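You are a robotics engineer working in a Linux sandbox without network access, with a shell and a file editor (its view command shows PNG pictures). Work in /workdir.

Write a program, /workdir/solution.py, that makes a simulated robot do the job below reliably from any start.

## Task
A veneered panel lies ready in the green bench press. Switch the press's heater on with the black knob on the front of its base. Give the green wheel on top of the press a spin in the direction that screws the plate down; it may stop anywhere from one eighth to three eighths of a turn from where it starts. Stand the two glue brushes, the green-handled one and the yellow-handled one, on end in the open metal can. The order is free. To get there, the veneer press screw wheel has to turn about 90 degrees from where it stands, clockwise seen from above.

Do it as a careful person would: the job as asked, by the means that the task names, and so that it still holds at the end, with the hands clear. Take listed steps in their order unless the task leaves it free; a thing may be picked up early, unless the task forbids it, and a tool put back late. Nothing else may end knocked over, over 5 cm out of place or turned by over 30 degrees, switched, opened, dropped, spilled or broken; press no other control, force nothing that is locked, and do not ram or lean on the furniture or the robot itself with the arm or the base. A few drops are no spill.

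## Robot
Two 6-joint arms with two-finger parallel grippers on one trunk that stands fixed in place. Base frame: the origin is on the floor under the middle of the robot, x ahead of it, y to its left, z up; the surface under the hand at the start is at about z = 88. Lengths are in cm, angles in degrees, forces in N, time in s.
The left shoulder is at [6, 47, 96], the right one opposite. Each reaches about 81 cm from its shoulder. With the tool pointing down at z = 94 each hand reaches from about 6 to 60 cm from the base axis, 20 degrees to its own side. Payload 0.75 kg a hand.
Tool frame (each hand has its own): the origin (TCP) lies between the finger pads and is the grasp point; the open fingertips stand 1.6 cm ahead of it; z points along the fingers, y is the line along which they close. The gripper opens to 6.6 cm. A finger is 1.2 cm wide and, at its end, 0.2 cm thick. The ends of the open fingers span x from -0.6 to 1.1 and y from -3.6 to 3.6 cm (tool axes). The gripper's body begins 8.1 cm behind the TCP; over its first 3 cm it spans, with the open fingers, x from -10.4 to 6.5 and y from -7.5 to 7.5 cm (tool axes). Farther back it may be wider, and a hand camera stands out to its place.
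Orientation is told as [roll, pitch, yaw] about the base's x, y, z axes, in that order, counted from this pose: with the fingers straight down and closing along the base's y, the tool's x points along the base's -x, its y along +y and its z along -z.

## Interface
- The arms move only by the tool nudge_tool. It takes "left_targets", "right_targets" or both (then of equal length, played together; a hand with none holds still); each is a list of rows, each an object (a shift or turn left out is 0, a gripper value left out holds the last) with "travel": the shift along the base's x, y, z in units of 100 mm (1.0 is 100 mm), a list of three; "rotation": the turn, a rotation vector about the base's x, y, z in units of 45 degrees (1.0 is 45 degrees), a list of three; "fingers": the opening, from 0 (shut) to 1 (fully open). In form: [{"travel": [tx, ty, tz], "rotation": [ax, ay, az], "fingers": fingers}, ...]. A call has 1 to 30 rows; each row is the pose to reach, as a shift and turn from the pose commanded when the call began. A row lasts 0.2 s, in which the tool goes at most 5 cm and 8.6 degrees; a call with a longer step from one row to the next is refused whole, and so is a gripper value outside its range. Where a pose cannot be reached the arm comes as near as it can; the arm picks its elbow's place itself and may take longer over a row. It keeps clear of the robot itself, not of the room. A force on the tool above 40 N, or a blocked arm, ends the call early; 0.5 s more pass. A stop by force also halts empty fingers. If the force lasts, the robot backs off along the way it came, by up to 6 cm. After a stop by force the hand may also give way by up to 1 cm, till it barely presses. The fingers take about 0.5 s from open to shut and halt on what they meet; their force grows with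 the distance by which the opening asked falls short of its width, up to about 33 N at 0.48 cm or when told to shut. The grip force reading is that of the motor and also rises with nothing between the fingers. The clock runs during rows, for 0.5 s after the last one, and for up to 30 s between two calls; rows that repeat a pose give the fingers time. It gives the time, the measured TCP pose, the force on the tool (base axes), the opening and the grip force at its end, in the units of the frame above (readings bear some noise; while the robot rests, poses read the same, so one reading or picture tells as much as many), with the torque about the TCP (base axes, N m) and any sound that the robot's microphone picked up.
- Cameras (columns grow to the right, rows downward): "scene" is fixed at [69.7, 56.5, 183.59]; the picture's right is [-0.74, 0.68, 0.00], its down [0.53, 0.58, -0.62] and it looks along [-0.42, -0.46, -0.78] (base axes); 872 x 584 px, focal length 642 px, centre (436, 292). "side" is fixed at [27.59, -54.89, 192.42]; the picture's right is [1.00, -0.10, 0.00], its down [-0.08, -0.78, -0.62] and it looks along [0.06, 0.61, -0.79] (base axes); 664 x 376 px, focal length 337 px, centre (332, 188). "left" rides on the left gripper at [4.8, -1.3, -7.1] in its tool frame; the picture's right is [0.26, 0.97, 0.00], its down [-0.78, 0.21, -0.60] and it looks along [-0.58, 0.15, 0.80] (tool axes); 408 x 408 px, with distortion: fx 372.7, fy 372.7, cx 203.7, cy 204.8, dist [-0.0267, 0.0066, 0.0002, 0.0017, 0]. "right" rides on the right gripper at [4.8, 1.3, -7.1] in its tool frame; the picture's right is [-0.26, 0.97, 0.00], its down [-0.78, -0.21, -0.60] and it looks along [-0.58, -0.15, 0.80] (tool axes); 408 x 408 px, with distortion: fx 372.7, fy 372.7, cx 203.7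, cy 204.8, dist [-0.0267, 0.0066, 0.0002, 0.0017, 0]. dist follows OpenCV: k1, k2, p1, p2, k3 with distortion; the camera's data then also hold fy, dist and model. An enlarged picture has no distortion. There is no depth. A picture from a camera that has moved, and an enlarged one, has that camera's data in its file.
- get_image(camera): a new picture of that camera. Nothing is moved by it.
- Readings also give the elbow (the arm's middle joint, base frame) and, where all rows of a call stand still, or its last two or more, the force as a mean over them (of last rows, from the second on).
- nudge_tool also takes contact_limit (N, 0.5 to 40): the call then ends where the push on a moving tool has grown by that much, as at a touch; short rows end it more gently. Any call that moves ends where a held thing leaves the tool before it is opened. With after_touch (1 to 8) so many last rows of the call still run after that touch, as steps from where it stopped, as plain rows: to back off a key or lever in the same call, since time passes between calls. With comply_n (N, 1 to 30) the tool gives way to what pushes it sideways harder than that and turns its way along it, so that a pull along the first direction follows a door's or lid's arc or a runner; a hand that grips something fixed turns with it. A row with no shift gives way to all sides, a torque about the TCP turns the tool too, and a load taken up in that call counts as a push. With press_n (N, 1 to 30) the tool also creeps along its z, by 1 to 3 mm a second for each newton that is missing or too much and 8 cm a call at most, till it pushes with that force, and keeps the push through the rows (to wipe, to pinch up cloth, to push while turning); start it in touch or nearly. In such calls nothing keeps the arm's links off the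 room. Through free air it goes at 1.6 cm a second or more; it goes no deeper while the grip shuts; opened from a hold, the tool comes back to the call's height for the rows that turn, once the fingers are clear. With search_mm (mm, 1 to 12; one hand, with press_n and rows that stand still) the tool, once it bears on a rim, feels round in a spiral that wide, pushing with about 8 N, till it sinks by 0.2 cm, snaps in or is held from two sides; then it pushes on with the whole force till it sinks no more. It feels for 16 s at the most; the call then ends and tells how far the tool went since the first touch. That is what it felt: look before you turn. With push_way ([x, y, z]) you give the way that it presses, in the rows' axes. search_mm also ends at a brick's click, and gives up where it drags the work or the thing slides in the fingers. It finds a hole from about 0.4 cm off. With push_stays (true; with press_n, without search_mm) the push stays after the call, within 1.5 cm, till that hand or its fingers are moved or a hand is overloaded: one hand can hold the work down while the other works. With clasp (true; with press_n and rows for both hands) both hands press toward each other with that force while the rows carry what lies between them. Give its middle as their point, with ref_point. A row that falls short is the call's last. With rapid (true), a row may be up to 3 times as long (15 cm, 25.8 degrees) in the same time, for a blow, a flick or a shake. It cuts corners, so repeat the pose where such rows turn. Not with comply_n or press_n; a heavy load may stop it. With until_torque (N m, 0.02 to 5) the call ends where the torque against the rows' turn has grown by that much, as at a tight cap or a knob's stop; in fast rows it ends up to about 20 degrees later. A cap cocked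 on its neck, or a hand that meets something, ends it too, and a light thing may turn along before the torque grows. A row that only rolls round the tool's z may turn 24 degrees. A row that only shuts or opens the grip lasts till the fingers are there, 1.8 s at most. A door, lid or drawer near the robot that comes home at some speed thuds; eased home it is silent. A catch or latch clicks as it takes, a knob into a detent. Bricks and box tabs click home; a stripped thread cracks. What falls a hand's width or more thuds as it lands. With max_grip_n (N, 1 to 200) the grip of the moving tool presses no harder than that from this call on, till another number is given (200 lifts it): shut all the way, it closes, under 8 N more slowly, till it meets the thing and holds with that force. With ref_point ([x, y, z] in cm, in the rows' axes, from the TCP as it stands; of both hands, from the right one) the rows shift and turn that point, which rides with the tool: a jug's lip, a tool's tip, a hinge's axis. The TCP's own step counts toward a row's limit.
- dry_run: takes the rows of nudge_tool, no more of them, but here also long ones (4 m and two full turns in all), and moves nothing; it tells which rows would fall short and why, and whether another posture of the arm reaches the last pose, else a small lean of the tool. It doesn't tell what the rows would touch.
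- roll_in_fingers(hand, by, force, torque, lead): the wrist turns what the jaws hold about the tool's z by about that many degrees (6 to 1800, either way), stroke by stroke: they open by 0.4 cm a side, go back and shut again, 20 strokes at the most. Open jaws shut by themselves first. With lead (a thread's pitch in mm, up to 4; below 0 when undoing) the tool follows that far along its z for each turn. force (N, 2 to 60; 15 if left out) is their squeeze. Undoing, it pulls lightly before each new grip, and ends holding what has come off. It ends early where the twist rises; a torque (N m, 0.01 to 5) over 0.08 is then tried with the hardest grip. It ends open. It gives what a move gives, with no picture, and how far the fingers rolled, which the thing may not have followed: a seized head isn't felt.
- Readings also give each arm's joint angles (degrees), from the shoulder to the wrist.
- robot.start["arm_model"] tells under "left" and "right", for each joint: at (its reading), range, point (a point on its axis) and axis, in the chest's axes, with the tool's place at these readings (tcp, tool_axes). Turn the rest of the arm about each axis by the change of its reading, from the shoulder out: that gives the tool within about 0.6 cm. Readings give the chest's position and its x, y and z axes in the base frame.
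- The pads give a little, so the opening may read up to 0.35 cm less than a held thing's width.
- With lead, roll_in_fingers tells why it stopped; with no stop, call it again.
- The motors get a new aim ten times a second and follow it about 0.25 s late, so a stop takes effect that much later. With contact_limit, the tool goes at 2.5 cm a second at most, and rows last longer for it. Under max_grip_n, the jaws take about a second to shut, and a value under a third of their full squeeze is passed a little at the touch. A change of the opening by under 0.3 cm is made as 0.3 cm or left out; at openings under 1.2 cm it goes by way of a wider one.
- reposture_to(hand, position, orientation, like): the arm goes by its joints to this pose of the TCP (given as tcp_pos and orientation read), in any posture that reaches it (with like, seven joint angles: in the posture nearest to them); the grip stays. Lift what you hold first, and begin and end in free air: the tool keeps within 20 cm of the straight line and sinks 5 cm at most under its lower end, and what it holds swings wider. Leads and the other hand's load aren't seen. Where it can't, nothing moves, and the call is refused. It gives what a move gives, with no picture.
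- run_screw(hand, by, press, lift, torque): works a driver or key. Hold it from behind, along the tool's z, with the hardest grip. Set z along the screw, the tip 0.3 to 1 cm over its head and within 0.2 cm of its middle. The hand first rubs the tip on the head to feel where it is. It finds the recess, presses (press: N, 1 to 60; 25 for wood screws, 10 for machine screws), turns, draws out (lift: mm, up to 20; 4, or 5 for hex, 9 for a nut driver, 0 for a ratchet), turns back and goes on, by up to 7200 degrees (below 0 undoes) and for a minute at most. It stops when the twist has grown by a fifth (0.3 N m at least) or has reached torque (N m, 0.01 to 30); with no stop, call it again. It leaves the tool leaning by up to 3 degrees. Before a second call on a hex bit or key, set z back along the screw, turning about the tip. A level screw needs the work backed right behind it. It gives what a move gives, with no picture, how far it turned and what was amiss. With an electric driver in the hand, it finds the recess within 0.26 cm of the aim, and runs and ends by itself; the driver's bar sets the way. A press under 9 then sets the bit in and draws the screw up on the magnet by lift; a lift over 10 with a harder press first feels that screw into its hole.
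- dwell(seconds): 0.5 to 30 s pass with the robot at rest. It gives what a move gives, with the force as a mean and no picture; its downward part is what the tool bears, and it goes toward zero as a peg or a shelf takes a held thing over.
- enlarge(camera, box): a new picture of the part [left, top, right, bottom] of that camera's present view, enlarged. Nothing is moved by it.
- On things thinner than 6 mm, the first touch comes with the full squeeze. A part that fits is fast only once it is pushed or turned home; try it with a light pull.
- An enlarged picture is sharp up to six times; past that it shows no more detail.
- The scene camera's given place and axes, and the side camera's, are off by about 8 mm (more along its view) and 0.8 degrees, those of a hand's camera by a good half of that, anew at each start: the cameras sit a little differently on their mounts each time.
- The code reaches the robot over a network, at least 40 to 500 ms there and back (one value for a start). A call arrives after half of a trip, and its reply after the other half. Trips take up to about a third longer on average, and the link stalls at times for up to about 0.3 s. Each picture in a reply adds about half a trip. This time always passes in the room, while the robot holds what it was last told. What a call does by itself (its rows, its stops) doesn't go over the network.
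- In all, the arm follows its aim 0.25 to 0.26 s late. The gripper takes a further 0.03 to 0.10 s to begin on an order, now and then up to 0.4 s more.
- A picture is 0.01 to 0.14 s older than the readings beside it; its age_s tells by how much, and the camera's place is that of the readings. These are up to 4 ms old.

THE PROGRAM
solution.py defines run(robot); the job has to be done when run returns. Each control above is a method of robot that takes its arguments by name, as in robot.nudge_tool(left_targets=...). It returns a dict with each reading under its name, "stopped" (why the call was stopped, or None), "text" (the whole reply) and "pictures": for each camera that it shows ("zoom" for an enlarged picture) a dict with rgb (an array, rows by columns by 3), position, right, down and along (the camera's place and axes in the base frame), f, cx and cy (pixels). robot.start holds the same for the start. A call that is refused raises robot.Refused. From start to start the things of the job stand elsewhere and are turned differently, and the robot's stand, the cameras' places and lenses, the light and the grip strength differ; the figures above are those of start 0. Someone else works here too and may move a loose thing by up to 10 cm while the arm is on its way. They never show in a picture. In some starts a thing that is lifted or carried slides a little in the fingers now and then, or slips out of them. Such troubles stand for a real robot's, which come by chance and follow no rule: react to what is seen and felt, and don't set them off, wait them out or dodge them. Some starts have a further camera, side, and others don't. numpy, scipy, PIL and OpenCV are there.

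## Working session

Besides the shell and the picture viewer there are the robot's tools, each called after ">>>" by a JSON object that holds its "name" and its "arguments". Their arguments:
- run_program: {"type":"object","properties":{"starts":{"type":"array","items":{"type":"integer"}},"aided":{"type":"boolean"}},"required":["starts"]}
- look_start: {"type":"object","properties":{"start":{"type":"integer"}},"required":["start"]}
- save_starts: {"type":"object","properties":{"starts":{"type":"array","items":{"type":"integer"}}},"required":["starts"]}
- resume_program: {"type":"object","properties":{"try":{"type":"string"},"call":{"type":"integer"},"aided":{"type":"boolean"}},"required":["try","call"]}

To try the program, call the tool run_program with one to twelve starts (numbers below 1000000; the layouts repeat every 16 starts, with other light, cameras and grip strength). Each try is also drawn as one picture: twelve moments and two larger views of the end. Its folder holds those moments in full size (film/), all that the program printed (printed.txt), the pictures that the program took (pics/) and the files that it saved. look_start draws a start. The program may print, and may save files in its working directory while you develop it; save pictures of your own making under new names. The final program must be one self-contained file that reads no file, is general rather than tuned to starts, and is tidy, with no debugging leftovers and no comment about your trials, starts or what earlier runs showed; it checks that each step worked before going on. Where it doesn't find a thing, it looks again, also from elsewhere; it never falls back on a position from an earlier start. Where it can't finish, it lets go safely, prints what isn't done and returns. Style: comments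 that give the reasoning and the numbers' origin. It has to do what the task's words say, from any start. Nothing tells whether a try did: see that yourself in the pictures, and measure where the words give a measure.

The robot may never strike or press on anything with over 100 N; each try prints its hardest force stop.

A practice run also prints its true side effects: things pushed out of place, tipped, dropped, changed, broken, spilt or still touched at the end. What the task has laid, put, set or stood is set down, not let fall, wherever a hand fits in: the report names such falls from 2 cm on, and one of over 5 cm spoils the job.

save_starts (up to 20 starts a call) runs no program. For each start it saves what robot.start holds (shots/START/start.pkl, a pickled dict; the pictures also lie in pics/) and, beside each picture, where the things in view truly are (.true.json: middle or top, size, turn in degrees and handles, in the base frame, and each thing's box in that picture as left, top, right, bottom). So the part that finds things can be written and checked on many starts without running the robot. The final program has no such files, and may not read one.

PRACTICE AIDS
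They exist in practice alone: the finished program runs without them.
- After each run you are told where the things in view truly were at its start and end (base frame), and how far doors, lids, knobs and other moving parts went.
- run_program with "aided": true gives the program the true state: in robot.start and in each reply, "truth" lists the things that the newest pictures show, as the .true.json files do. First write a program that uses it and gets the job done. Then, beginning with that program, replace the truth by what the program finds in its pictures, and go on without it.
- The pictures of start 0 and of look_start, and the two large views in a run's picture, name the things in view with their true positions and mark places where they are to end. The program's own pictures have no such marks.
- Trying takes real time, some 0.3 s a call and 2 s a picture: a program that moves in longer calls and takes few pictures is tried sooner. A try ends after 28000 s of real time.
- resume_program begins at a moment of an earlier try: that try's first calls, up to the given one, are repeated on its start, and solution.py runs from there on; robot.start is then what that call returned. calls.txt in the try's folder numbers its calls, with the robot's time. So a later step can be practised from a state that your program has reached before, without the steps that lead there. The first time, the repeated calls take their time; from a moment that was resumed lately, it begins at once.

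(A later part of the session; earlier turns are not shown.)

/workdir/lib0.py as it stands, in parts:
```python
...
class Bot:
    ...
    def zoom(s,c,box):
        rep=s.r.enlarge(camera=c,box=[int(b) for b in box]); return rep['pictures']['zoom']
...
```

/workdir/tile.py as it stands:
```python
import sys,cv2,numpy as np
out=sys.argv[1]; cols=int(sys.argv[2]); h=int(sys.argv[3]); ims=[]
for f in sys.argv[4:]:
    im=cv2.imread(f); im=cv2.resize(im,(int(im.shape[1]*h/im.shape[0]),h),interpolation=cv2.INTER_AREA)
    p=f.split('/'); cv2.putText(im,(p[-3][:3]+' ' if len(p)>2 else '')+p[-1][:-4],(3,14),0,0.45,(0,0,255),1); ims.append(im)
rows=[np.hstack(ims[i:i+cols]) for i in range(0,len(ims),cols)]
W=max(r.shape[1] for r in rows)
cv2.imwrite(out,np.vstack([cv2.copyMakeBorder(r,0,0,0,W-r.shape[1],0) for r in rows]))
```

>>> {"name": "run_program", "arguments": {"starts": [3], "aided": true}}

```text
start 3: the program ran to its end; ended at 19 s after 21 calls; force stops 0; side effects: none; picture: runs/003_start3/film.png
truly, at the start (base frame, cm): veneer press heater switch middle [46.8, 36.0, 91.6], turned to -0.0 degrees (shut 0.0, open 90.0); veneer press screw wheel middle [62.7, 23.0, 122.3], turned to 0.0 degrees (shut 0.0, open 1800.0); glue brush middle [36.0, -22.6, 88.6], turned 10.0 degrees; boiler can middle [33.8, -4.3, 93.5], turned 84.0 degrees; hide glue brush middle [45.5, -28.5, 88.6], turned 3.0 degrees; glue rag middle [35.3, -44.7, 88.3], its own corners [[26.9, -52.5, 88.4], [42.6, -53.0, 88.3], [43.4, -37.3, 88.3], [27.7, -36.8, 88.4]], 100% lying open; brad tacker trigger middle [60.8, -67.0, 104.3], slid to -0.0 (shut 0.0, open 0.4); veneer press platen middle [63.0, 23.0, 103.2], slid to 0.0 (shut 0.0, open 4.0); brad tacker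 safety nose middle [57.6, -67.0, 89.1], slid to -0.0 (shut 0.0, open 0.4); tack cloth middle [36.2, 73.3, 80.3], its own corners [[28.6, 63.9, 80.4], [45.2, 65.7, 80.4], [43.6, 82.3, 80.3], [27.0, 80.5, 80.4]], 100% lying open
truly, at the end (base frame, cm): veneer press heater switch middle [46.8, 36.0, 91.6], turned to -0.0 degrees (shut 0.0, open 90.0); veneer press screw wheel middle [62.7, 23.0, 122.3], turned to 0.0 degrees (shut 0.0, open 1800.0); glue brush middle [36.0, -22.6, 88.6], turned 10.0 degrees; boiler can middle [33.8, -4.3, 93.5], turned 84.0 degrees; hide glue brush middle [45.5, -28.5, 88.6], turned 3.0 degrees; glue rag middle [35.3, -44.7, 88.3], its own corners [[26.9, -52.5, 88.4], [42.6, -53.0, 88.3], [43.4, -37.3, 88.3], [27.7, -36.8, 88.4]], 100% lying open; veneer press platen middle [63.0, 23.0, 103.2], slid to 0.0 (shut 0.0, open 4.0); tack cloth middle [36.2, 73.3, 80.3], its own corners [[28.6, 63.9, 80.4], [45.2, 65.7, 80.4], [43.6, 82.3, 80.3], [27.0, 80.5, 80.4]], 100% lying open
truly, parts that move: veneer press heater switch turns from 0 (shut) to 90 (open) degrees: -0 at the start, -0 to -0 on the way, -0 at the end; veneer press screw wheel turns from 0 (shut) to 1800 (open) degrees: 0 at the start, 0 to 0 on the way, 0 at the end; brad tacker trigger slides from 0 (shut) to 4 (open) mm: -0 at the start, -0 to -0 on the way, -0 at the end; veneer press platen slides from 0 (shut) to 40 (open) mm: 0 at the start, 0 to 0 on the way, 0 at the end; brad tacker safety nose slides from 0 (shut) to 4 (open) mm: -0 at the start, -0 to -0 on the way, -0 at the end
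[-0.27264928 -0.84561508 -0.45890904]
12.6, -7.4, -11.2]
right_moment: [-0.32, 0.23, 0.05]
right_grip_width: 6.6
right_finger_force: 0.1
right_joint angles: [28.9, -1.8, 0.0, 74.1, 17.7, 88.5, -39.9]
right_elbow: [10.39, -44.61, 126.19]
chest position: [-0.02, -0.01, 96.01]
chest axes: [[1.0, 0.0, 0.0], [0.0, 1.0, 0.0], [0.0, 0.0, 1.0]]
 t 1.4 p [37.94, -22.39, 117.33] o [0.7, -25.9, 71.2] F [-12.6, -7.4, -11.2] M [-0.32, 0.23, 0.05] w 6.6 0.1 q [28.9, -1.8, 0.0, 74.1, 17.7, 88.5, -39.9] stop None
 t 2.9 p [37.97, -22.23, 117.42] o [0.7, -26.5, 71.6] F [-9.2, -4.7, -6.2] M [-0.3, 0.22, 0.04] w 6.6 0.1 q [29.0, -1.8, 0.0, 74.1, 18.1, 88.2, -40.3] stop None
 t 5.2 p [37.95, -22.11, 117.47] o [0.6, -26.6, 71.8] F [-6.9, -5.1, -6.1] M [-0.14, 0.33, 0.17] w 0.0 24.2 q [29.1, -1.8, 0.0, 74.0, 18.1, 88.1, -40.3] stop None
: [-4.6, -3.3, -2.2]
right_moment: [-0.24, 0.27, 0.12]
right_grip_width: 0.0
right_finger_force: 24.7
right_joint angles: [29.1, -1.6, 0.0, 73.8, 18.2, 88.2, 49.5]
right_elbow: [10.5, -44.49, 126.2]
chest position: [-0.02, -0.01, 96.01]
chest axes: [[1.0, 0.0, 0.0], [0.0, 1.0, 0.0], [0.0, 0.0, 1.0]]
 t 7.8 p [37.98, -22.05, 117.47] o [26.6, 0.5, -17.7] F [-4.6, -3.3, -2.2] M [-0.24, 0.27, 0.12] w 0.0 24.7 q [29.1, -1.6, 0.0, 73.8, 18.2, 88.2, 49.5] stop None
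 t 9.6 p [38.04, -22.07, 117.45] o [26.5, 0.3, -17.8] F [-7.6, -4.4, -7.4] M [0.27, -0.24, -0.05] w 6.6 0.1 q [29.1, -1.6, 0.0, 73.7, 18.0, 88.1, 49.5] stop None
 t 12.0 p [38.05, -22.07, 117.47] o [26.5, 0.3, -17.8] F [-8.6, -5.7, -9.3] M [0.23, -0.26, -0.05] w 0.0 25.9 q [29.1, -1.6, 0.0, 73.7, 18.0, 88.2, 49.5] stop None
-6.1, -4.5, -5.8]
right_moment: [0.18, -0.08, 0.07]
right_grip_width: 0.0
right_finger_force: 26.0
right_joint angles: [29.1, -1.5, 0.0, 73.6, 17.9, 88.2, 139.5]
right_elbow: [10.51, -44.52, 126.09]
chest position: [-0.02, -0.01, 96.01]
chest axes: [[1.0, 0.0, 0.0], [0.0, 1.0, 0.0], [0.0, 0.0, 1.0]]
 t 14.6 p [38.08, -22.1, 117.47] o [-0.3, 26.5, -107.9] F [-6.1, -4.5, -5.8] M [0.18, -0.08, 0.07] w 0.0 26.0 q [29.1, -1.5, 0.0, 73.6, 17.9, 88.2, 139.5] stop None
 t 16.5 p [38.0, -22.0, 117.52] o [-0.7, 26.7, -108.0] F [1.2, 1.7, 3.3] M [-0.33, 0.24, 0.05] w 6.6 0.0 q [29.1, -1.5, 0.0, 73.6, 18.4, 88.2, 139.5] stop None
 t 18.9 p [38.09, -22.01, 117.5] o [-0.5, 26.7, -107.9] F [1.2, 1.1, 4.5] M [-0.28, 0.28, 0.02] w 0.0 25.9 q [29.1, -1.5, 0.0, 73.7, 18.2, 88.1, 139.5] stop None
```

```bash
cd /workdir; cat > crop.py <<'E'
import glob,cv2,numpy as np
fs=sorted(glob.glob('runs/003_start3/pics/*zoom.png'))
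ims=[cv2.imread(f)[:,144:728] for f in fs]
ims=[(255*(i/255.)**0.6).astype(np.uint8) for i in ims]
cv2.imwrite('my/t.png',np.vstack([np.hstack(ims[0::2]),np.hstack(ims[1::2])]))
E
python3 crop.py; cat runs/003_start3/pics/003_zoom.json; python3 tile.py my/t2.png 4 408 $(ls runs/003_start3/pics/*right.png | grep -v 000_ | head -4)
```

```text
{"position": [76.63, 97.81, 189.02], "right": [-0.8784, 0.478, 0.0], "down": [0.3039, 0.5584, -0.7719], "along": [-0.369, -0.678, -0.6358], "f": 2231.1, "cx": 825.3, "cy": 795.4, "age_s": 0.128}
```

View /workdir/my/t.png

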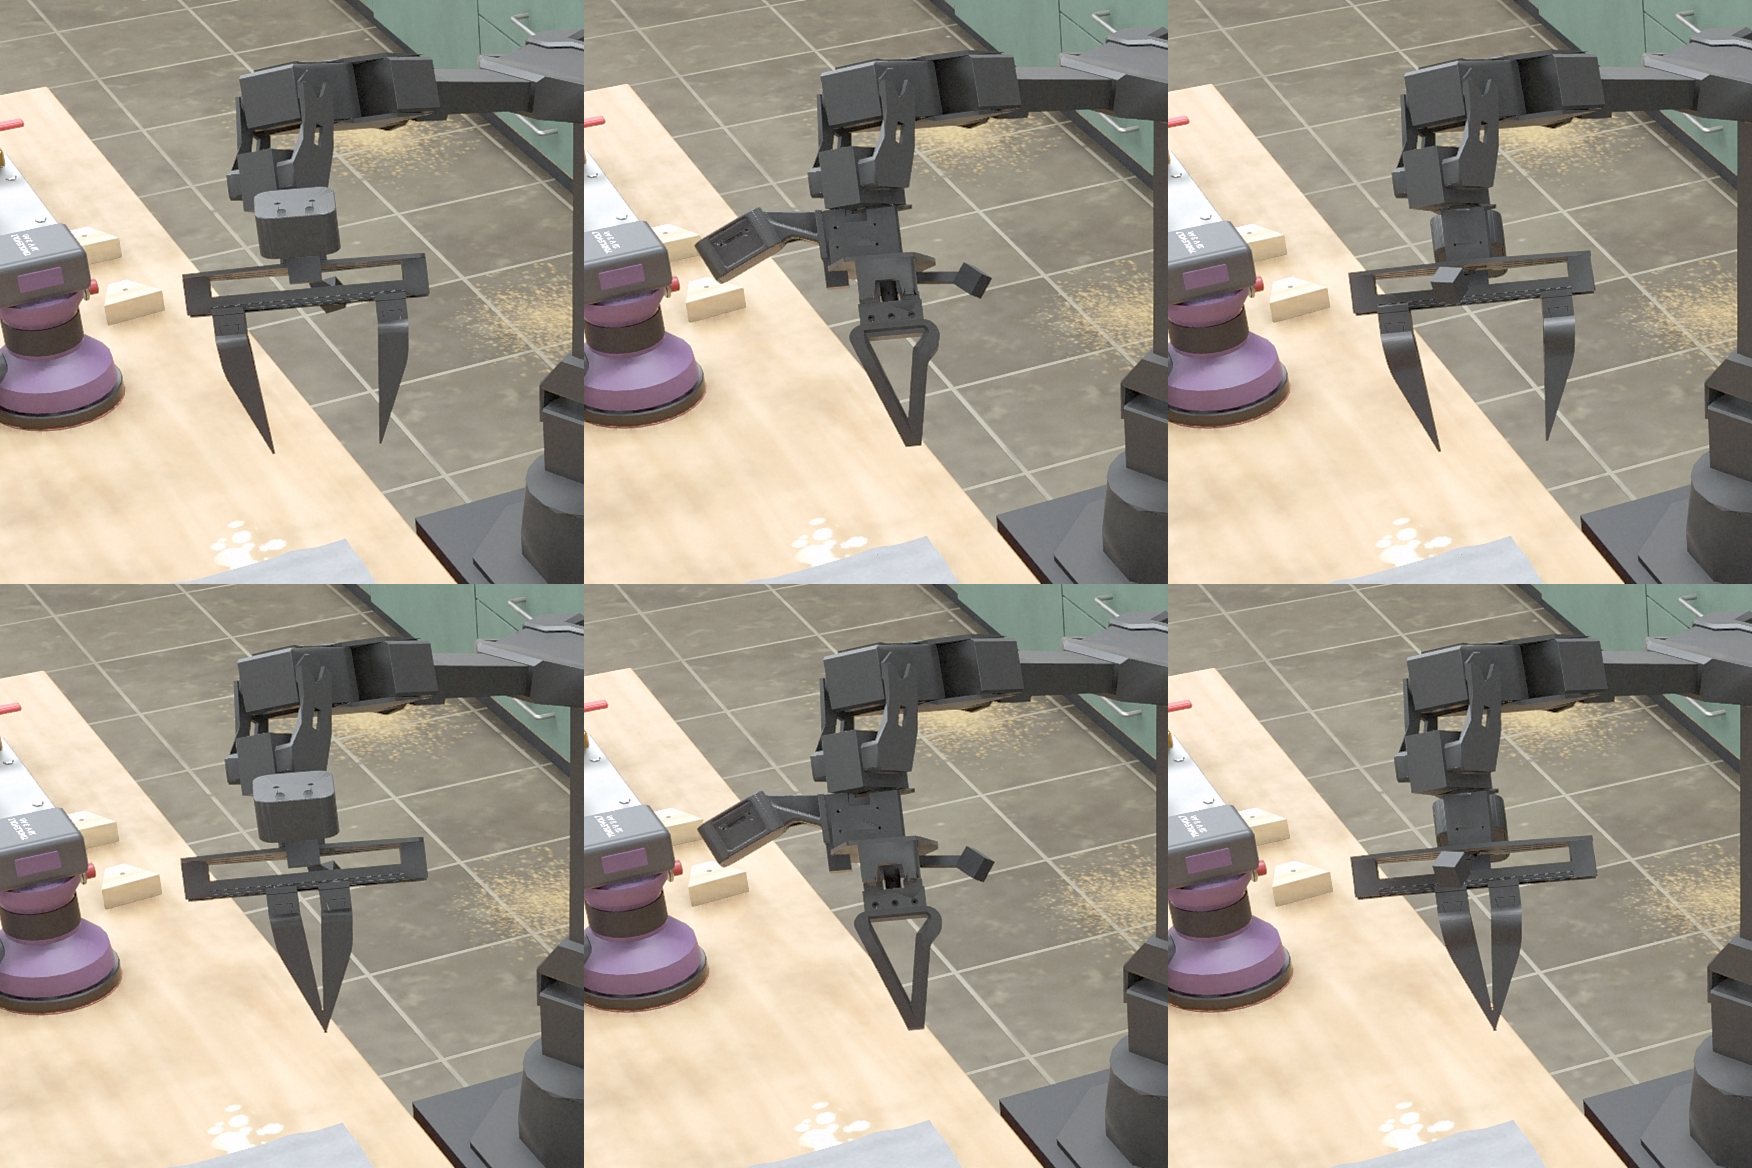

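View /workdir/my/t2.png

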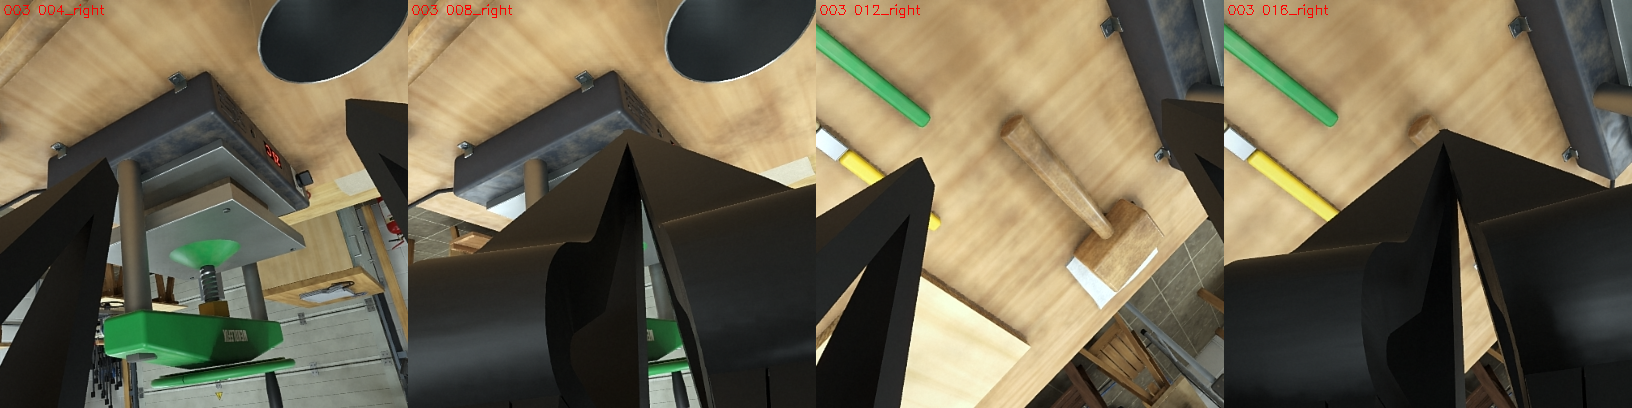

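```bash
cd /workdir; cat > meas.py <<'E'
import json,cv2,numpy as np
def cam(f):
    c=json.load(open(f+'.json')); c={k:(np.array(v) if isinstance(v,list) else v) for k,v in c.items()}; c['rgb']=cv2.imread(f+'.png')[:,:,::-1].copy(); return c
def ray(c,u):
    u=np.asarray(u,float); return c['along']+np.multiply.outer((u[...,0]-c['cx'])/c['f'],c['right'])+np.multiply.outer((u[...,1]-c['cy'])/c['f'],c['down'])
def proj(c,P):
    d=np.asarray(P,float)-c['position']; z=d@c['along']
    return np.stack([c['cx']+c['f']*(d@c['right'])/z,c['cy']+c['f']*(d@c['down'])/z],-1)
def ortho(c,O,a,b,ra,rb,s,grid=1):
    A,B=np.meshgrid(np.arange(ra[0],ra[1],1/s),np.arange(rb[0],rb[1],1/s))
    u=proj(c,np.array(O)+A[...,None]*np.array(a)+B[...,None]*np.array(b)).astype(np.float32)
    im=cv2.remap(c['rgb'][:,:,::-1],u[...,0],u[...,1],cv2.INTER_LINEAR).copy()
    if grid:
      for x in np.arange(np.ceil(ra[0]),ra[1],grid):
        for y in np.arange(np.ceil(rb[0]),rb[1],grid):
            cv2.circle(im,(int((x-ra[0])*s),int((y-rb[0])*s)),2 if (x%5 or y%5) else 3,(255,0,255) if (x%5 or y%5) else (255,0,0),-1)
    return im
if __name__=='__main__':
    d='runs/002_start2/pics/'
    a=ortho(cam(d+'001_zoom'),[58,36,91.6],[0,-1,0],[0,0,-1],(-7,7),(-7,7),36)
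    b=ortho(cam(d+'002_zoom'),[73,23,121.5],[0,-1,0],[-1,0,0],(-21,21),(-21,21),12,5)
    c=ortho(cam(d+'003_zoom'),[47.4,-0.9,99],[0,-1,0],[-1,0,0],(-7,7),(-7,7),36)
    e=ortho(cam(d+'005_zoom'),[53.1,-27,89],[1,0,0],[0,-1,0],(-12,12),(-2.5,2.5),63)
    cv2.imwrite('my/t.png',np.vstack([np.hstack([a,b,c]),e[:,:1512]]))
E
python3 meas.py
```

```text
(no output)
```

View /workdir/my/t.png

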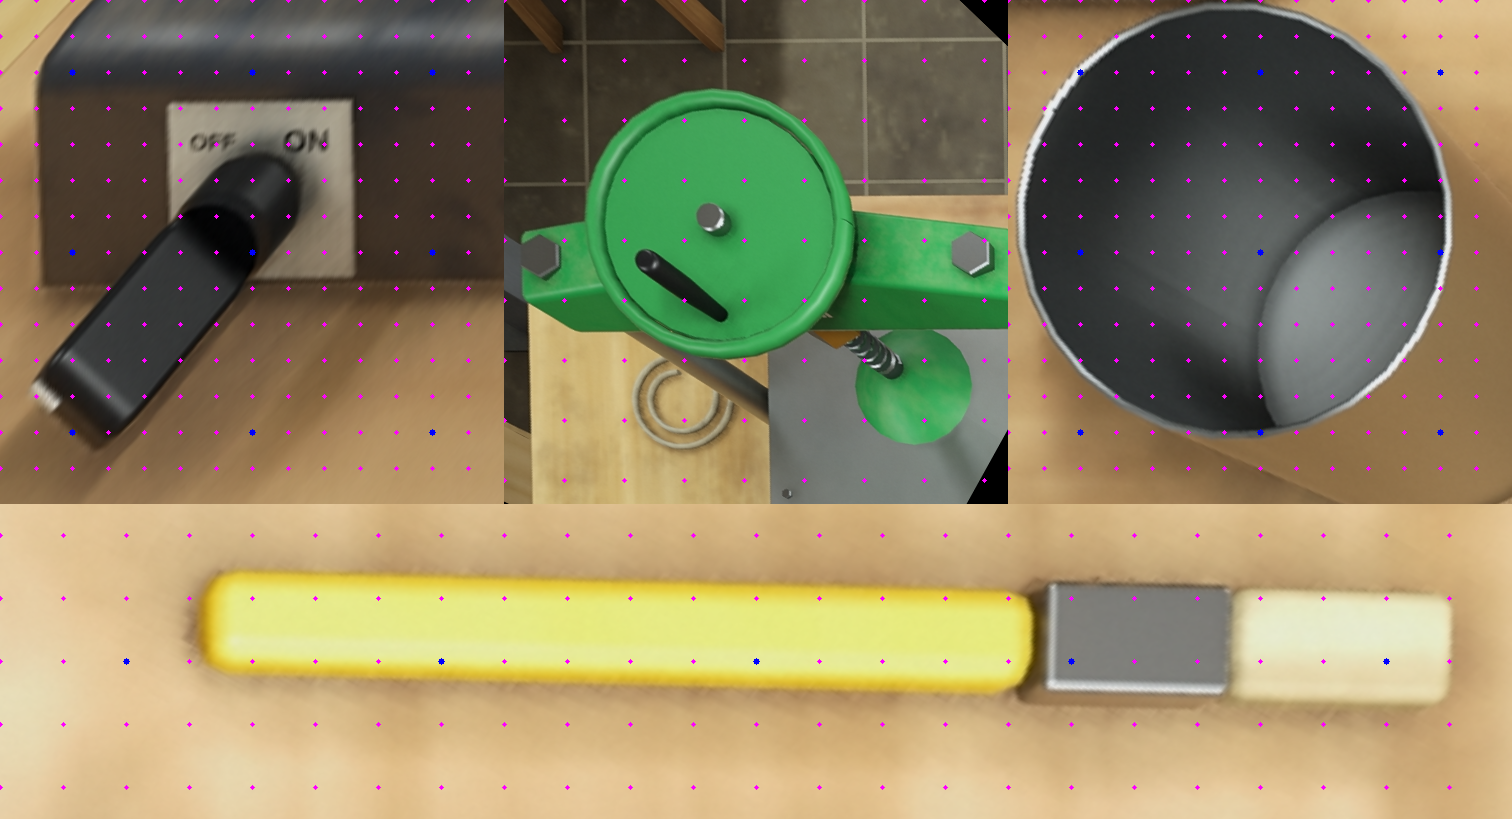

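```bash
cd /workdir; cat > lib1.py <<'E'
import numpy as np, cv2, pickle
from scipy.spatial.transform import Rotation as Rot
EX,EY,EZ=np.eye(3)
R0=np.diag([-1.,1.,-1.])
def rv(v): return Rot.from_rotvec(np.radians(np.asarray(v,float))).as_matrix()
def ori(rpy): return Rot.from_euler('xyz',rpy,degrees=True).as_matrix()@R0
def rpy(R): return Rot.from_matrix(R@R0.T).as_euler('xyz',degrees=True)
def vec(R): return np.degrees(Rot.from_matrix(R).as_rotvec())
def unit(v): v=np.asarray(v,float); return v/np.linalg.norm(v)
def hd(a): return np.array([np.cos(np.radians(a)),np.sin(np.radians(a)),0])
L1,L2,L3,OFF=30.59,30.0,20.0,11.27
LO=np.array([-175,-104,2,-175,-105,-175.]);HI=np.array([175,70,178,175,126,175.])
LOG=[]
class Hand:
    def __init__(s,bot,side):
        s.b=bot; s.h=side; s.sg=1 if side=='right' else -1
        s.S=np.array([6,-47*s.sg,96.]); s.cmd=s.pose()[0]
    def pose(s): return np.array(s.b.last[s.h+'_tcp_pos'],float), ori(s.b.last[s.h+'_orientation'])
    def q(s): return np.array(s.b.last[s.h+'_joint angles'])[[0,1,3,4,5,6]]
    def fk(s,q):
        a,b=np.radians([q[1]+OFF,q[1]+q[2]]); Z=rv(EZ*q[0]*s.sg)
        R=Z@rv(EY*(q[1]+q[2]))@rv(EZ*q[3]*s.sg)@rv(EY*q[4])@rv(EZ*q[5]*s.sg)
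        return s.S+Z@[L1*np.sin(a)+L2*np.sin(b),0,L1*np.cos(a)+L2*np.cos(b)]+L3*R[:,2],R
    def ik(s,p,R):
        w=p-L3*R[:,2]-s.S; D=np.linalg.norm(w)
        if D>L1+L2-0.05: return None
        q1=np.degrees(np.arctan2(w[1],w[0]))
        a=np.degrees(np.arctan2(np.hypot(w[0],w[1]),w[2])-np.arccos((L1**2+D*D-L2**2)/(2*L1*D)))
        e=180-np.degrees(np.arccos((L1**2+L2**2-D*D)/(2*L1*L2)))
        M=(rv(EZ*q1)@rv(EY*(a+e))).T@R
        return np.array([q1*s.sg,a-OFF,e+OFF,s.sg*np.degrees(np.arctan2(M[1,2],M[0,2])),np.degrees(np.arccos(np.clip(M[2,2],-1,1))),s.sg*np.degrees(np.arctan2(M[2,1],-M[2,0]))])
    def show(s,tag=''):
        l=s.b.last;h=s.h
        print(tag,'t',l['clock'],'p',l[h+'_tcp_pos'],'p-cmd',np.round(s.pose()[0]-s.cmd,2),'o',l[h+'_orientation'],'F',l[h+'_wrist_force'],'M',l[h+'_moment'],'w',l[h+'_grip_width'],l[h+'_finger_force'],'q',s.q().round(),'stop',l['stopped'],l.get('sound',''))
    def follow(s,poses,f=None,hold=0,**kw):
        p0,Ra=s.pose(); poses=list(poses)+[poses[-1]]*hold
        while poses:
            part,poses=poses[:22],poses[22:]
            rows=[{'travel':list((p-p0)/10),'rotation':list(vec(R@Ra.T)/45)} for p,R in part]
            if f is not None: rows[0]['fingers']=f
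            s.b.last=s.b.r.nudge_tool(**{s.h+'_targets':rows},**kw)
            s.cmd=s.cmd+part[-1][0]-p0
            p0,Ra=part[-1]
            if s.b.last['stopped']: s.cmd=s.pose()[0]; return False
        return True
    def go(s,p=None,R=None,f=None,step=2.5,ang=6.,hold=0,**kw):
        p0,Ra=s.pose(); d=np.zeros(3) if p is None else np.asarray(p,float)-p0
        w=np.zeros(3) if R is None else vec(R@Ra.T)
        n=int(max(1,np.ceil(np.linalg.norm(d)/step),np.ceil(np.linalg.norm(w)/ang)))
        return s.follow([(p0+d*k/n,rv(w*k/n)@Ra) for k in range(1,n+1)],f,hold,**kw)
    def goq(s,p,R,f=None):
        q0=s.q(); q1=s.ik(p,R); pa,Ra=s.pose(); pb,Rb=s.fk(q0)
        P=[s.fk(q0+(q1-q0)*k/200) for k in range(201)]
        out=[];lp,lR=P[0]
        for k,(p_,R_) in enumerate(P):
            if k==200 or np.linalg.norm(p_-lp)>2.8 or np.linalg.norm(vec(R_@lR.T))>6: out.append((p_,R_));lp,lR=p_,R_
        return s.follow(out,f)
    def settle(s,p,R,n=3,tol=0.2):
        for i in range(n):
            if np.linalg.norm(s.pose()[0]-p)<tol: break
            s.go(p,R,hold=1)
class Bot:
    def __init__(s,robot):
        s.r=robot; s.last=robot.start; s.L=Hand(s,'left'); s.R=Hand(s,'right')
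    def keep(s,c,name,tag):
        LOG.append(dict(cam=c,name=name,tag=tag,L=s.L.pose(),R=s.R.pose(),qL=s.L.q(),qR=s.R.q(),wL=s.last['left_grip_width'],wR=s.last['right_grip_width'])); return c
    def pic(s,c,tag=''):
        rep=s.r.get_image(camera=c); s.truth=rep.get('truth'); return s.keep(rep['pictures'][c],c,tag)
    def zoom(s,c,u,r,tag=''):
        return s.keep(s.r.enlarge(camera=c,box=[int(u[0]-r),int(u[1]-r),int(u[0]+r),int(u[1]+r)])['pictures']['zoom'],c+'_zoom',tag)
def proj(c,P):
    d=np.asarray(P,float)-c['position']; z=d@c['along']
    return np.stack([c['cx']+c['f']*(d@c['right'])/z,c['cy']+c['f']*(d@c['down'])/z],-1)
def truth(T,name):
    for t in T:
        if t['name']==name: return t
def grasp_R(d,b):
    b=np.radians(b); z=d*np.sin(b)-EZ*np.cos(b); x=-d*np.cos(b)-EZ*np.sin(b); return np.stack([x,np.cross(z,x),z],1)
E
cat > e3.py <<'E'
def run(robot):
    b=Bot(robot); T=robot.start['truth']; L=b.L; Rh=b.R
    K=np.array(truth(T,'veneer press heater switch')['pivot'])
    W=np.array(truth(T,'veneer press screw wheel')['pivot'])
    Rk=ori([0,-43,0]); pad=np.array([0.25,0,1.0])
    for tag,roll,back in (('far0',0,[-9,0,7]),('far-45',-45,[-8,2,5]),('near-45',-45,[-3,0.7,1.5]),('near0',0,[-3,0,1]),('near45',45,[-3,-0.7,1.5]),('far45',45,[-8,-2,5])):
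        R=rv(EX*roll)@Rk; p=K-2.1*EX+back-R@pad
        L.go(p,R); L.show(tag); L.settle(p,R); L.show('  '+str(p.round(2)))
        c=b.pic('left',tag); b.zoom('left',proj(c,K),110,tag)
    L.go(K+[-18,5,20],Rk)
    for name in ('glue brush','hide glue brush'):
        t=truth(T,name); c=np.array(t['centre']); d=hd(t['yaw'])
        if d@(c-Rh.S)<0: d=-d
        R=grasp_R(d,30); g=c-4.75*d
        for tag,back,up in (('survey',8,22),('far',6,6),('near',2,2.5)):
            p=g-R@pad-R[:,2]*back+EZ*up-d*(2 if tag!='near' else 0)
            if tag=='survey': Rh.go(Rh.pose()[0]*[1,1,0]+EZ*116); Rh.goq(p,grasp_R(d,0))
            else: Rh.go(p,R); Rh.settle(p,R)
            Rh.show(name+tag); b.pic('right',name+' '+tag)
    pickle.dump((LOG,T),open('log.pkl','wb'))
E
cat lib1.py e3.py > solution.py; python3 - <<'E'
exec(open('/workdir/lib1.py').read())
d=pickle.load(open('/workdir/shots/0/start.pkl','rb'))
class R: start=d
b=Bot(R)
for h in (b.L,b.R): print(h.fk(h.q())[0],h.pose()[0],h.ik(*h.pose()),h.q())
print(b.R.fk([29.1,-1.5,73.6,17.9,88.2,139.5])[0],rpy(b.R.fk([29.1,-1.5,73.6,17.9,88.2,139.5])[1]))
print(b.L.ik(np.array([48.29, 36.01, 96.8]),ori([0.6, -34.3, -0.6])))
for K in ([48,36,91.6],[58,36,91.6],[53,41,91.6],[48,31,91.6]):
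  for r in (-45,0,45,55):
    R_=rv(EX*r)@ori([0,-43,0]); print(K,r,b.L.ik(np.array(K)-2.8*EX,R_).round())
E
```

```text
[ 30.03693075  46.99107224 115.80972136] [ 30.03  46.98 115.84] [ 1.30347867e-01 -1.93569612e+01  9.07869588e+01 -1.04958375e-01
  1.08870200e+02  9.64000477e-02] [ 1.000e-01 -1.930e+01  9.080e+01 -1.000e-01  1.089e+02  1.000e-01]
[ 30.03690972 -47.03302459 115.80972136] [ 30.02 -47.01 115.82] [ 5.84889712e-02 -1.93242122e+01  9.07998742e+01 -1.04544172e-01
  1.08924584e+02  1.24579198e-01] [ 0.000e+00 -1.930e+01  9.080e+01 -1.000e-01  1.089e+02  1.000e-01]
[ 38.1229177  -22.08891912 117.45843265] [  -0.28259263   26.43478251 -107.90173346]
[ 19.65933593  -0.40000925 115.48756646 -20.31590065  33.95144044
  33.03287008]
[48, 36, 91.6] -45 [  1.   2. 140. 115.  34. -84.]
[48, 36, 91.6] 0 [ 23.  -1. 133. -64.  17.  80.]
[48, 36, 91.6] 45 [ 40.  13. 123. -76.  59.  73.]
[48, 36, 91.6] 55 [ 42.  18. 122. -78.  67.  71.]
[58, 36, 91.6] -45 [  1.  17. 118. 103.  31. -70.]
[58, 36, 91.6] 0 [ 17.  14. 112. -43.  17.  55.]
[58, 36, 91.6] 45 [ 31.  25. 104. -76.  55.  62.]
[58, 36, 91.6] 55 [ 33.  28. 102. -80.  63.  60.]
[53, 41, 91.6] -45 [ -8.  10. 129. 100.  38. -75.]
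[53, 41, 91.6] 0 [ 11.   4. 126. -45.  11.  53.]
[53, 41, 91.6] 45 [ 28.  15. 120. -82.  52.  70.]
[53, 41, 91.6] 55 [ 30.  19. 119. -86.  60.  69.]
[48, 31, 91.6] -45 [ 12.   3. 139. 130.  28. -91.]
[48, 31, 91.6] 0 [ 32.   3. 128. -63.  24.  86.]
[48, 31, 91.6] 45 [ 46.  18. 116. -70.  64.  72.]
[48, 31, 91.6] 55 [ 48.  22. 113. -73.  72.  68.]
```

>>> {"name": "run_program", "arguments": {"starts": [0,8,11,15], "aided": true}}

```text
start 0: the program crashed; ended at 6 s after 6 calls; force stops 0; side effects: none; picture: runs/004_start0/film.png
truly, at the start (base frame, cm): veneer press heater switch middle [46.8, 36.0, 91.6], turned to -0.0 degrees (shut 0.0, open 90.0); veneer press screw wheel middle [62.7, 23.0, 122.3], turned to 0.0 degrees (shut 0.0, open 1800.0); glue brush middle [33.9, -11.6, 88.6], turned 105.0 degrees; boiler can middle [45.0, -8.0, 93.5], turned 0.0 degrees; hide glue brush middle [35.7, -27.2, 88.6], turned 7.0 degrees; glue rag middle [35.3, -44.7, 88.3], its own corners [[26.9, -52.5, 88.4], [42.6, -53.0, 88.3], [43.4, -37.3, 88.3], [27.7, -36.8, 88.4]], 100% lying open; brad tacker trigger middle [60.8, -67.0, 104.3], slid to -0.0 (shut 0.0, open 0.4); veneer press platen middle [63.0, 23.0, 103.2], slid to 0.0 (shut 0.0, open 4.0); brad tacker safety nose middle [57.6, -67.0, 89.1], slid to -0.0 (shut 0.0, open 0.4); tack cloth middle [36.2, 73.3, 80.3], its own corners [[28.6, 63.9, 80.4], [45.2, 65.7, 80.4], [43.6, 82.3, 80.3], [27.0, 80.5, 80.4]], 100% lying open
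truly, at the end (base frame, cm): veneer press heater switch middle [46.8, 36.0, 91.6], turned to -0.0 degrees (shut 0.0, open 90.0); veneer press screw wheel middle [62.7, 23.0, 122.3], turned to 0.0 degrees (shut 0.0, open 1800.0); glue brush middle [33.9, -11.6, 88.6], turned 105.0 degrees; boiler can middle [45.0, -8.0, 93.5], turned 0.0 degrees; hide glue brush middle [35.7, -27.2, 88.6], turned 7.0 degrees; glue rag middle [35.3, -44.7, 88.3], its own corners [[26.9, -52.5, 88.4], [42.6, -53.0, 88.3], [43.4, -37.3, 88.3], [27.7, -36.8, 88.4]], 100% lying open; laid-up veneer panel middle [63.0, 23.0, 97.4], turned 0.0 degrees; veneer press platen middle [63.0, 23.0, 103.2], slid to 0.0 (shut 0.0, open 4.0); brad tacker trigger middle [60.8, -67.0, 104.3], slid to -0.0 (shut 0.0, open 0.4); tack cloth middle [36.2, 73.3, 80.3], its own corners [[28.6, 63.9, 80.4], [45.2, 65.7, 80.4], [43.6, 82.3, 80.3], [27.0, 80.5, 80.4]], 100% lying open; brad tacker safety nose middle [57.6, -67.0, 89.1], slid to -0.0 (shut 0.0, open 0.4); rubber clamping cord middle [57.5, 70.7, 80.3]
truly, parts that move: veneer press heater switch turns from 0 (shut) to 90 (open) degrees: -0 at the start, -0 to -0 on the way, -0 at the end; veneer press screw wheel turns from 0 (shut) to 1800 (open) degrees: 0 at the start, 0 to 0 on the way, 0 at the end; brad tacker trigger slides from 0 (shut) to 4 (open) mm: -0 at the start, -0 to -0 on the way, -0 at the end; veneer press platen slides from 0 (shut) to 40 (open) mm: 0 at the start, 0 to 0 on the way, 0 at the end; brad tacker safety nose slides from 0 (shut) to 4 (open) mm: -0 at the start, -0 to -0 on the way, -0 at the end
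far0 t 2.5 p [36.21, 36.22, 99.92] p-cmd [-0.19  0.22  0.42] o [-0.3, -43.7, 0.5] F [0.1, 0.2, 7.4] M [0.17, 0.25, 0.22] w 6.59 0.0 q [ 33. -27. 138. -40.  37.  59.] stop None 
  [36.4 36.  99.5] t 5.5 p [36.4, 36.05, 99.3] p-cmd [-0.41  0.18 -0.51] o [0.1, -42.1, -0.2] F [-5.2, 0.3, -5.3] M [0.21, 0.1, 0.11] w 6.59 0.1 q [ 33. -25. 138. -38.  36.  57.] stop None 
Traceback (most recent call last):
  File "solution.py", line 87, in run
    c=b.pic('left',tag); b.zoom('left',proj(c,K),110,tag)
                         ~~~~~~^^^^^^^^^^^^^^^^^^^^^^^^^^
  File "solution.py", line 70, in zoom
    return s.keep(s.r.enlarge(camera=c,box=[int(u[0]-r),int(u[1]-r),int(u[0]+r),int(u[1]+r)])['pictures']['zoom'],c+'_zoom',tag)
                  ~~~~~~~~~~~^^^^^^^^^^^^^^^^^^^^^^^^^^^^^^^^^^^^^^^^^^^^^^^^^^^^^^^^^^^^^^^^
Refused: -1 is not a number from 0 to 408

start 8: the program crashed; ended at 8 s after 6 calls; force stops 0; side effects: none; picture: runs/004_start8/film.png
truly, at the start (base frame, cm): veneer press heater switch middle [56.8, 36.0, 91.6], turned to -0.0 degrees (shut 0.0, open 90.0); veneer press screw wheel middle [72.7, 23.0, 122.3], turned to 0.0 degrees (shut 0.0, open 1800.0); glue brush middle [48.0, -24.6, 88.6], turned -180.0 degrees; boiler can middle [43.8, -14.6, 93.5], turned -80.0 degrees; hide glue brush middle [58.3, -36.9, 88.6], turned -93.0 degrees; glue rag middle [45.3, -44.7, 88.3], its own corners [[36.9, -52.5, 88.4], [52.6, -53.0, 88.3], [53.4, -37.3, 88.3], [37.7, -36.8, 88.4]], 100% lying open
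truly, at the end (base frame, cm): veneer press heater switch middle [56.8, 36.0, 91.6], turned to -0.0 degrees (shut 0.0, open 90.0); veneer press screw wheel middle [72.7, 23.0, 122.3], turned to 0.0 degrees (shut 0.0, open 1800.0); glue brush middle [48.0, -24.6, 88.6], turned -180.0 degrees; boiler can middle [43.8, -14.6, 93.5], turned -80.0 degrees; hide glue brush middle [58.3, -36.9, 88.6], turned -93.0 degrees; laid-up veneer panel middle [73.0, 23.0, 97.4], turned 0.0 degrees; veneer press platen middle [73.0, 23.0, 103.2], slid to 0.0 (shut 0.0, open 4.0); glue rag middle [45.3, -44.7, 88.3], its own corners [[36.9, -52.5, 88.4], [52.6, -53.0, 88.3], [53.4, -37.3, 88.3], [37.7, -36.8, 88.4]], 100% lying open; tack cloth middle [46.2, 73.3, 80.3], its own corners [[38.6, 63.9, 80.4], [55.2, 65.7, 80.4], [53.6, 82.3, 80.3], [37.0, 80.5, 80.4]], 100% lying open; rubber clamping cord middle [67.5, 70.7, 80.3]
truly, parts that move: veneer press heater switch turns from 0 (shut) to 90 (open) degrees: -0 at the start, -0 to -0 on the way, -0 at the end; veneer press screw wheel turns from 0 (shut) to 1800 (open) degrees: 0 at the start, 0 to 0 on the way, 0 at the end; veneer press platen slides from 0 (shut) to 40 (open) mm: 0 at the start, 0 to 0 on the way, 0 at the end
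far0 t 3.1 p [46.13, 36.01, 99.84] p-cmd [-0.27  0.01  0.34] o [0.4, -43.3, 0.0] F [1.7, -0.3, 8.2] M [0.21, 0.38, 0.24] w 6.6 0.1 q [ 23.  -9. 123. -34.  30.  47.] stop None 
  [46.4 36.  99.5] t 6.7 p [46.36, 36.14, 99.27] p-cmd [-0.38  0.05 -0.45] o [-0.1, -42.5, 0.3] F [-10.6, 5.0, -5.9] M [-0.23, -0.33, -0.2] w 6.6 0.0 q [ 22.  -8. 123. -32.  29.  46.] stop None 
Traceback (most recent call last):
  File "solution.py", line 87, in run
    c=b.pic('left',tag); b.zoom('left',proj(c,K),110,tag)
                         ~~~~~~^^^^^^^^^^^^^^^^^^^^^^^^^^
  File "solution.py", line 70, in zoom
    return s.keep(s.r.enlarge(camera=c,box=[int(u[0]-r),int(u[1]-r),int(u[0]+r),int(u[1]+r)])['pictures']['zoom'],c+'_zoom',tag)
                  ~~~~~~~~~~~^^^^^^^^^^^^^^^^^^^^^^^^^^^^^^^^^^^^^^^^^^^^^^^^^^^^^^^^^^^^^^^^
Refused: -2 is not a number from 0 to 408

start 11: the program crashed; ended at 4 s after 4 calls; force stops 0; side effects: none; picture: runs/004_start11/film.png
truly, at the start (base frame, cm): veneer press heater switch middle [51.8, 41.0, 91.6], turned to -0.0 degrees (shut 0.0, open 90.0); veneer press screw wheel middle [67.7, 28.0, 122.3], turned to 0.0 degrees (shut 0.0, open 1800.0); glue brush middle [34.2, -14.5, 88.6], turned 98.0 degrees; boiler can middle [43.5, 5.3, 93.5], turned 55.0 degrees; hide glue brush middle [58.1, -20.4, 88.6], turned -168.0 degrees; glue rag middle [40.3, -39.7, 88.3], its own corners [[31.9, -47.5, 88.4], [47.6, -48.0, 88.3], [48.4, -32.3, 88.3], [32.7, -31.8, 88.4]], 100% lying open; brad tacker trigger middle [65.8, -62.0, 104.3], slid to -0.0 (shut 0.0, open 0.4); sander battery middle [46.0, -83.0, 101.0], turned -90.0 degrees; sander battery release key middle [51.4, -83.0, 101.0], slid to -0.0 (shut 0.0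, open 0.4); veneer press platen middle [68.0, 28.0, 103.2], slid to 0.0 (shut 0.0, open 4.0); brad tacker safety nose middle [62.6, -62.0, 89.1], slid to -0.0 (shut 0.0, open 0.4)
truly, at the end (base frame, cm): veneer press heater switch middle [51.8, 41.0, 91.6], turned to -0.0 degrees (shut 0.0, open 90.0); veneer press screw wheel middle [67.7, 28.0, 122.3], turned to 0.0 degrees (shut 0.0, open 1800.0); glue brush middle [34.2, -14.5, 88.6], turned 98.0 degrees; boiler can middle [43.5, 5.3, 93.5], turned 55.0 degrees; hide glue brush middle [58.1, -20.4, 88.6], turned -168.0 degrees; laid-up veneer panel middle [68.0, 28.0, 97.4], turned 0.0 degrees; veneer press platen middle [68.0, 28.0, 103.2], slid to 0.0 (shut 0.0, open 4.0); glue rag middle [40.3, -39.7, 88.3], its own corners [[31.9, -47.5, 88.4], [47.6, -48.0, 88.3], [48.4, -32.3, 88.3], [32.7, -31.8, 88.4]], 100% lying open; brad tacker trigger middle [65.8, -62.0, 104.3], slid to -0.0 (shut 0.0, open 0.4); sander battery middle [46.0, -83.0, 101.0], turned -90.0 degrees; tack cloth middle [41.2, 78.3, 80.3], its own corners [[33.6, 68.9, 80.4], [50.2, 70.7, 80.4], [48.6, 87.3, 80.3], [32.0, 85.5, 80.4]], 100% lying open; sander battery release key middle [51.4, -83.0, 101.0], slid to -0.0 (shut 0.0, open 0.4); brad tacker safety nose middle [62.6, -62.0, 89.1], slid to -0.0 (shut 0.0, open 0.4)
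truly, parts that move: veneer press heater switch turns from 0 (shut) to 90 (open) degrees: -0 at the start, -0 to -0 on the way, -0 at the end; veneer press screw wheel turns from 0 (shut) to 1800 (open) degrees: 0 at the start, 0 to 0 on the way, 0 at the end; brad tacker trigger slides from 0 (shut) to 4 (open) mm: -0 at the start, -0 to -0 on the way, -0 at the end; sander battery release key slides from 0 (shut) to 4 (open) mm: -0 at the start, -0 to -0 on the way, -0 at the end; veneer press platen slides from 0 (shut) to 40 (open) mm: 0 at the start, 0 to 0 on the way, 0 at the end; brad tacker safety nose slides from 0 (shut) to 4 (open) mm: -0 at the start, -0 to -0 on the way, -0 at the end
far0 t 2.5 p [41.2, 41.21, 99.85] p-cmd [-0.2   0.21  0.35] o [0.0, -43.1, 0.4] F [0.3, 0.1, 6.1] M [0.01, 0.21, 0.1] w 6.6 0.0 q [ 15. -21. 134. -24.  27.  33.] stop None 
  [41.4 41.  99.5] t 3.6 p [41.39, 40.94, 99.45] p-cmd [-0.21  0.15  0.3 ] o [0.2, -43.4, 0.0] F [0.4, -0.1, 6.4] M [0.06, 0.3, 0.19] w 6.6 0.0 q [ 16. -20. 134. -26.  26.  35.] stop None 
Traceback (most recent call last):
  File "solution.py", line 87, in run
    c=b.pic('left',tag); b.zoom('left',proj(c,K),110,tag)
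                         ~~~~~~^^^^^^^^^^^^^^^^^^^^^^^^^^
  File "solution.py", line 70, in zoom
    return s.keep(s.r.enlarge(camera=c,box=[int(u[0]-r),int(u[1]-r),int(u[0]+r),int(u[1]+r)])['pictures']['zoom'],c+'_zoom',tag)
                  ~~~~~~~~~~~^^^^^^^^^^^^^^^^^^^^^^^^^^^^^^^^^^^^^^^^^^^^^^^^^^^^^^^^^^^^^^^^
Refused: -7 is not a number from 0 to 408

start 15: the program crashed; ended at 4 s after 4 calls; force stops 0; side effects: none; picture: runs/004_start15/film.png
truly, at the start (base frame, cm): veneer press heater switch middle [46.8, 31.0, 91.6], turned to -0.0 degrees (shut 0.0, open 90.0); veneer press screw wheel middle [62.7, 18.0, 122.3], turned to 0.0 degrees (shut 0.0, open 1800.0); glue brush middle [31.6, -23.4, 88.6], turned -161.0 degrees; boiler can middle [34.0, -9.9, 93.5], turned 109.0 degrees; hide glue brush middle [37.2, -33.6, 88.6], turned 11.0 degrees; glue rag middle [35.3, -49.7, 88.3], its own corners [[26.9, -57.5, 88.4], [42.6, -58.0, 88.3], [43.4, -42.3, 88.3], [27.7, -41.8, 88.4]], 100% lying open; brad tacker trigger middle [60.8, -72.0, 104.3], slid to -0.0 (shut 0.0, open 0.4); tack cloth middle [36.2, 68.3, 80.3], its own corners [[28.6, 58.9, 80.4], [45.2, 60.7, 80.4], [43.6, 77.3, 80.3], [27.0, 75.5, 80.4]], 100% lying open
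truly, at the end (base frame, cm): veneer press heater switch middle [46.8, 31.0, 91.6], turned to -0.0 degrees (shut 0.0, open 90.0); veneer press screw wheel middle [62.7, 18.0, 122.3], turned to 0.0 degrees (shut 0.0, open 1800.0); glue brush middle [31.6, -23.4, 88.6], turned -161.0 degrees; boiler can middle [34.0, -9.9, 93.5], turned 109.0 degrees; hide glue brush middle [37.2, -33.6, 88.6], turned 11.0 degrees; glue rag middle [35.3, -49.7, 88.3], its own corners [[26.9, -57.5, 88.4], [42.6, -58.0, 88.3], [43.4, -42.3, 88.3], [27.7, -41.8, 88.4]], 100% lying open; laid-up veneer panel middle [63.0, 18.0, 97.4], turned 0.0 degrees; veneer press platen middle [63.0, 18.0, 103.2], slid to 0.0 (shut 0.0, open 4.0); brad tacker trigger middle [60.8, -72.0, 104.3], slid to -0.0 (shut 0.0, open 0.4); tack cloth middle [36.2, 68.3, 80.3], its own corners [[28.6, 58.9, 80.4], [45.2, 60.7, 80.4], [43.6, 77.3, 80.3], [27.0, 75.5, 80.4]], 100% lying open; rubber clamping cord middle [57.5, 65.7, 80.3]
truly, parts that move: veneer press heater switch turns from 0 (shut) to 90 (open) degrees: -0 at the start, -0 to -0 on the way, -0 at the end; veneer press screw wheel turns from 0 (shut) to 1800 (open) degrees: 0 at the start, 0 to 0 on the way, 0 at the end; brad tacker trigger slides from 0 (shut) to 4 (open) mm: -0 at the start, -0 to -0 on the way, -0 at the end; veneer press platen slides from 0 (shut) to 40 (open) mm: 0 at the start, 0 to 0 on the way, 0 at the end
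far0 t 2.6 p [36.32, 31.18, 100.13] p-cmd [-0.08  0.18  0.63] o [-0.4, -43.4, 0.8] F [0.7, -0.3, 7.1] M [0.23, 0.21, 0.27] w 6.61 0.0 q [ 44. -20. 133. -45.  42.  71.] stop None 
  [36.4 31.  99.5] t 3.6 p [36.36, 31.03, 99.46] p-cmd [-0.12  0.21  0.59] o [0.4, -43.1, -0.1] F [0.8, -0.5, 8.4] M [0.24, 0.22, 0.37] w 6.61 0.0 q [ 44. -19. 133. -46.  42.  72.] stop None 
Traceback (most recent call last):
  File "solution.py", line 87, in run
    c=b.pic('left',tag); b.zoom('left',proj(c,K),110,tag)
                         ~~~~~~^^^^^^^^^^^^^^^^^^^^^^^^^^
  File "solution.py", line 70, in zoom
    return s.keep(s.r.enlarge(camera=c,box=[int(u[0]-r),int(u[1]-r),int(u[0]+r),int(u[1]+r)])['pictures']['zoom'],c+'_zoom',tag)
                  ~~~~~~~~~~~^^^^^^^^^^^^^^^^^^^^^^^^^^^^^^^^^^^^^^^^^^^^^^^^^^^^^^^^^^^^^^^^
Refused: -7 is not a number from 0 to 408
```

```bash
cd /workdir; python3 - <<'E'
s=open('lib1.py').read()
s=s.replace("""        return s.keep(s.r.enlarge(""","""        H,W=s.r.start['pictures'][c]['rgb'].shape[:2]; u=np.clip(u,r,[W-r,H-r])
        return s.keep(s.r.enlarge(""")
s=s.replace("""print(tag,'t',l['clock'],'p',l[h+'_tcp_pos'],'p-cmd',np.round(s.pose()[0]-s.cmd,2),'o',l[h+'_orientation'],'F',l[h+'_wrist_force'],'M',l[h+'_moment'],'w',l[h+'_grip_width'],l[h+'_finger_force'],'q',s.q().round(),'stop',l['stopped'],l.get('sound',''))""",
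"""open('trace.txt','a').write(' '.join(map(str,(tag,'t',l['clock'],'p',l[h+'_tcp_pos'],'p-cmd',np.round(s.pose()[0]-s.cmd,2),'o',l[h+'_orientation'],'F',l[h+'_wrist_force'],'M',l[h+'_moment'],'w',l[h+'_grip_width'],l[h+'_finger_force'],'q',s.q().round().astype(int),'stop',l['stopped'],[x for x in l['text'].split('\\n') if not x.startswith(('left','right','chest','clock'))]))).replace(', ',' ')+'\\n')""")
open('lib1.py','w').write(s)
E
cat lib1.py e3.py > solution.py
```

```text
(no output)
```

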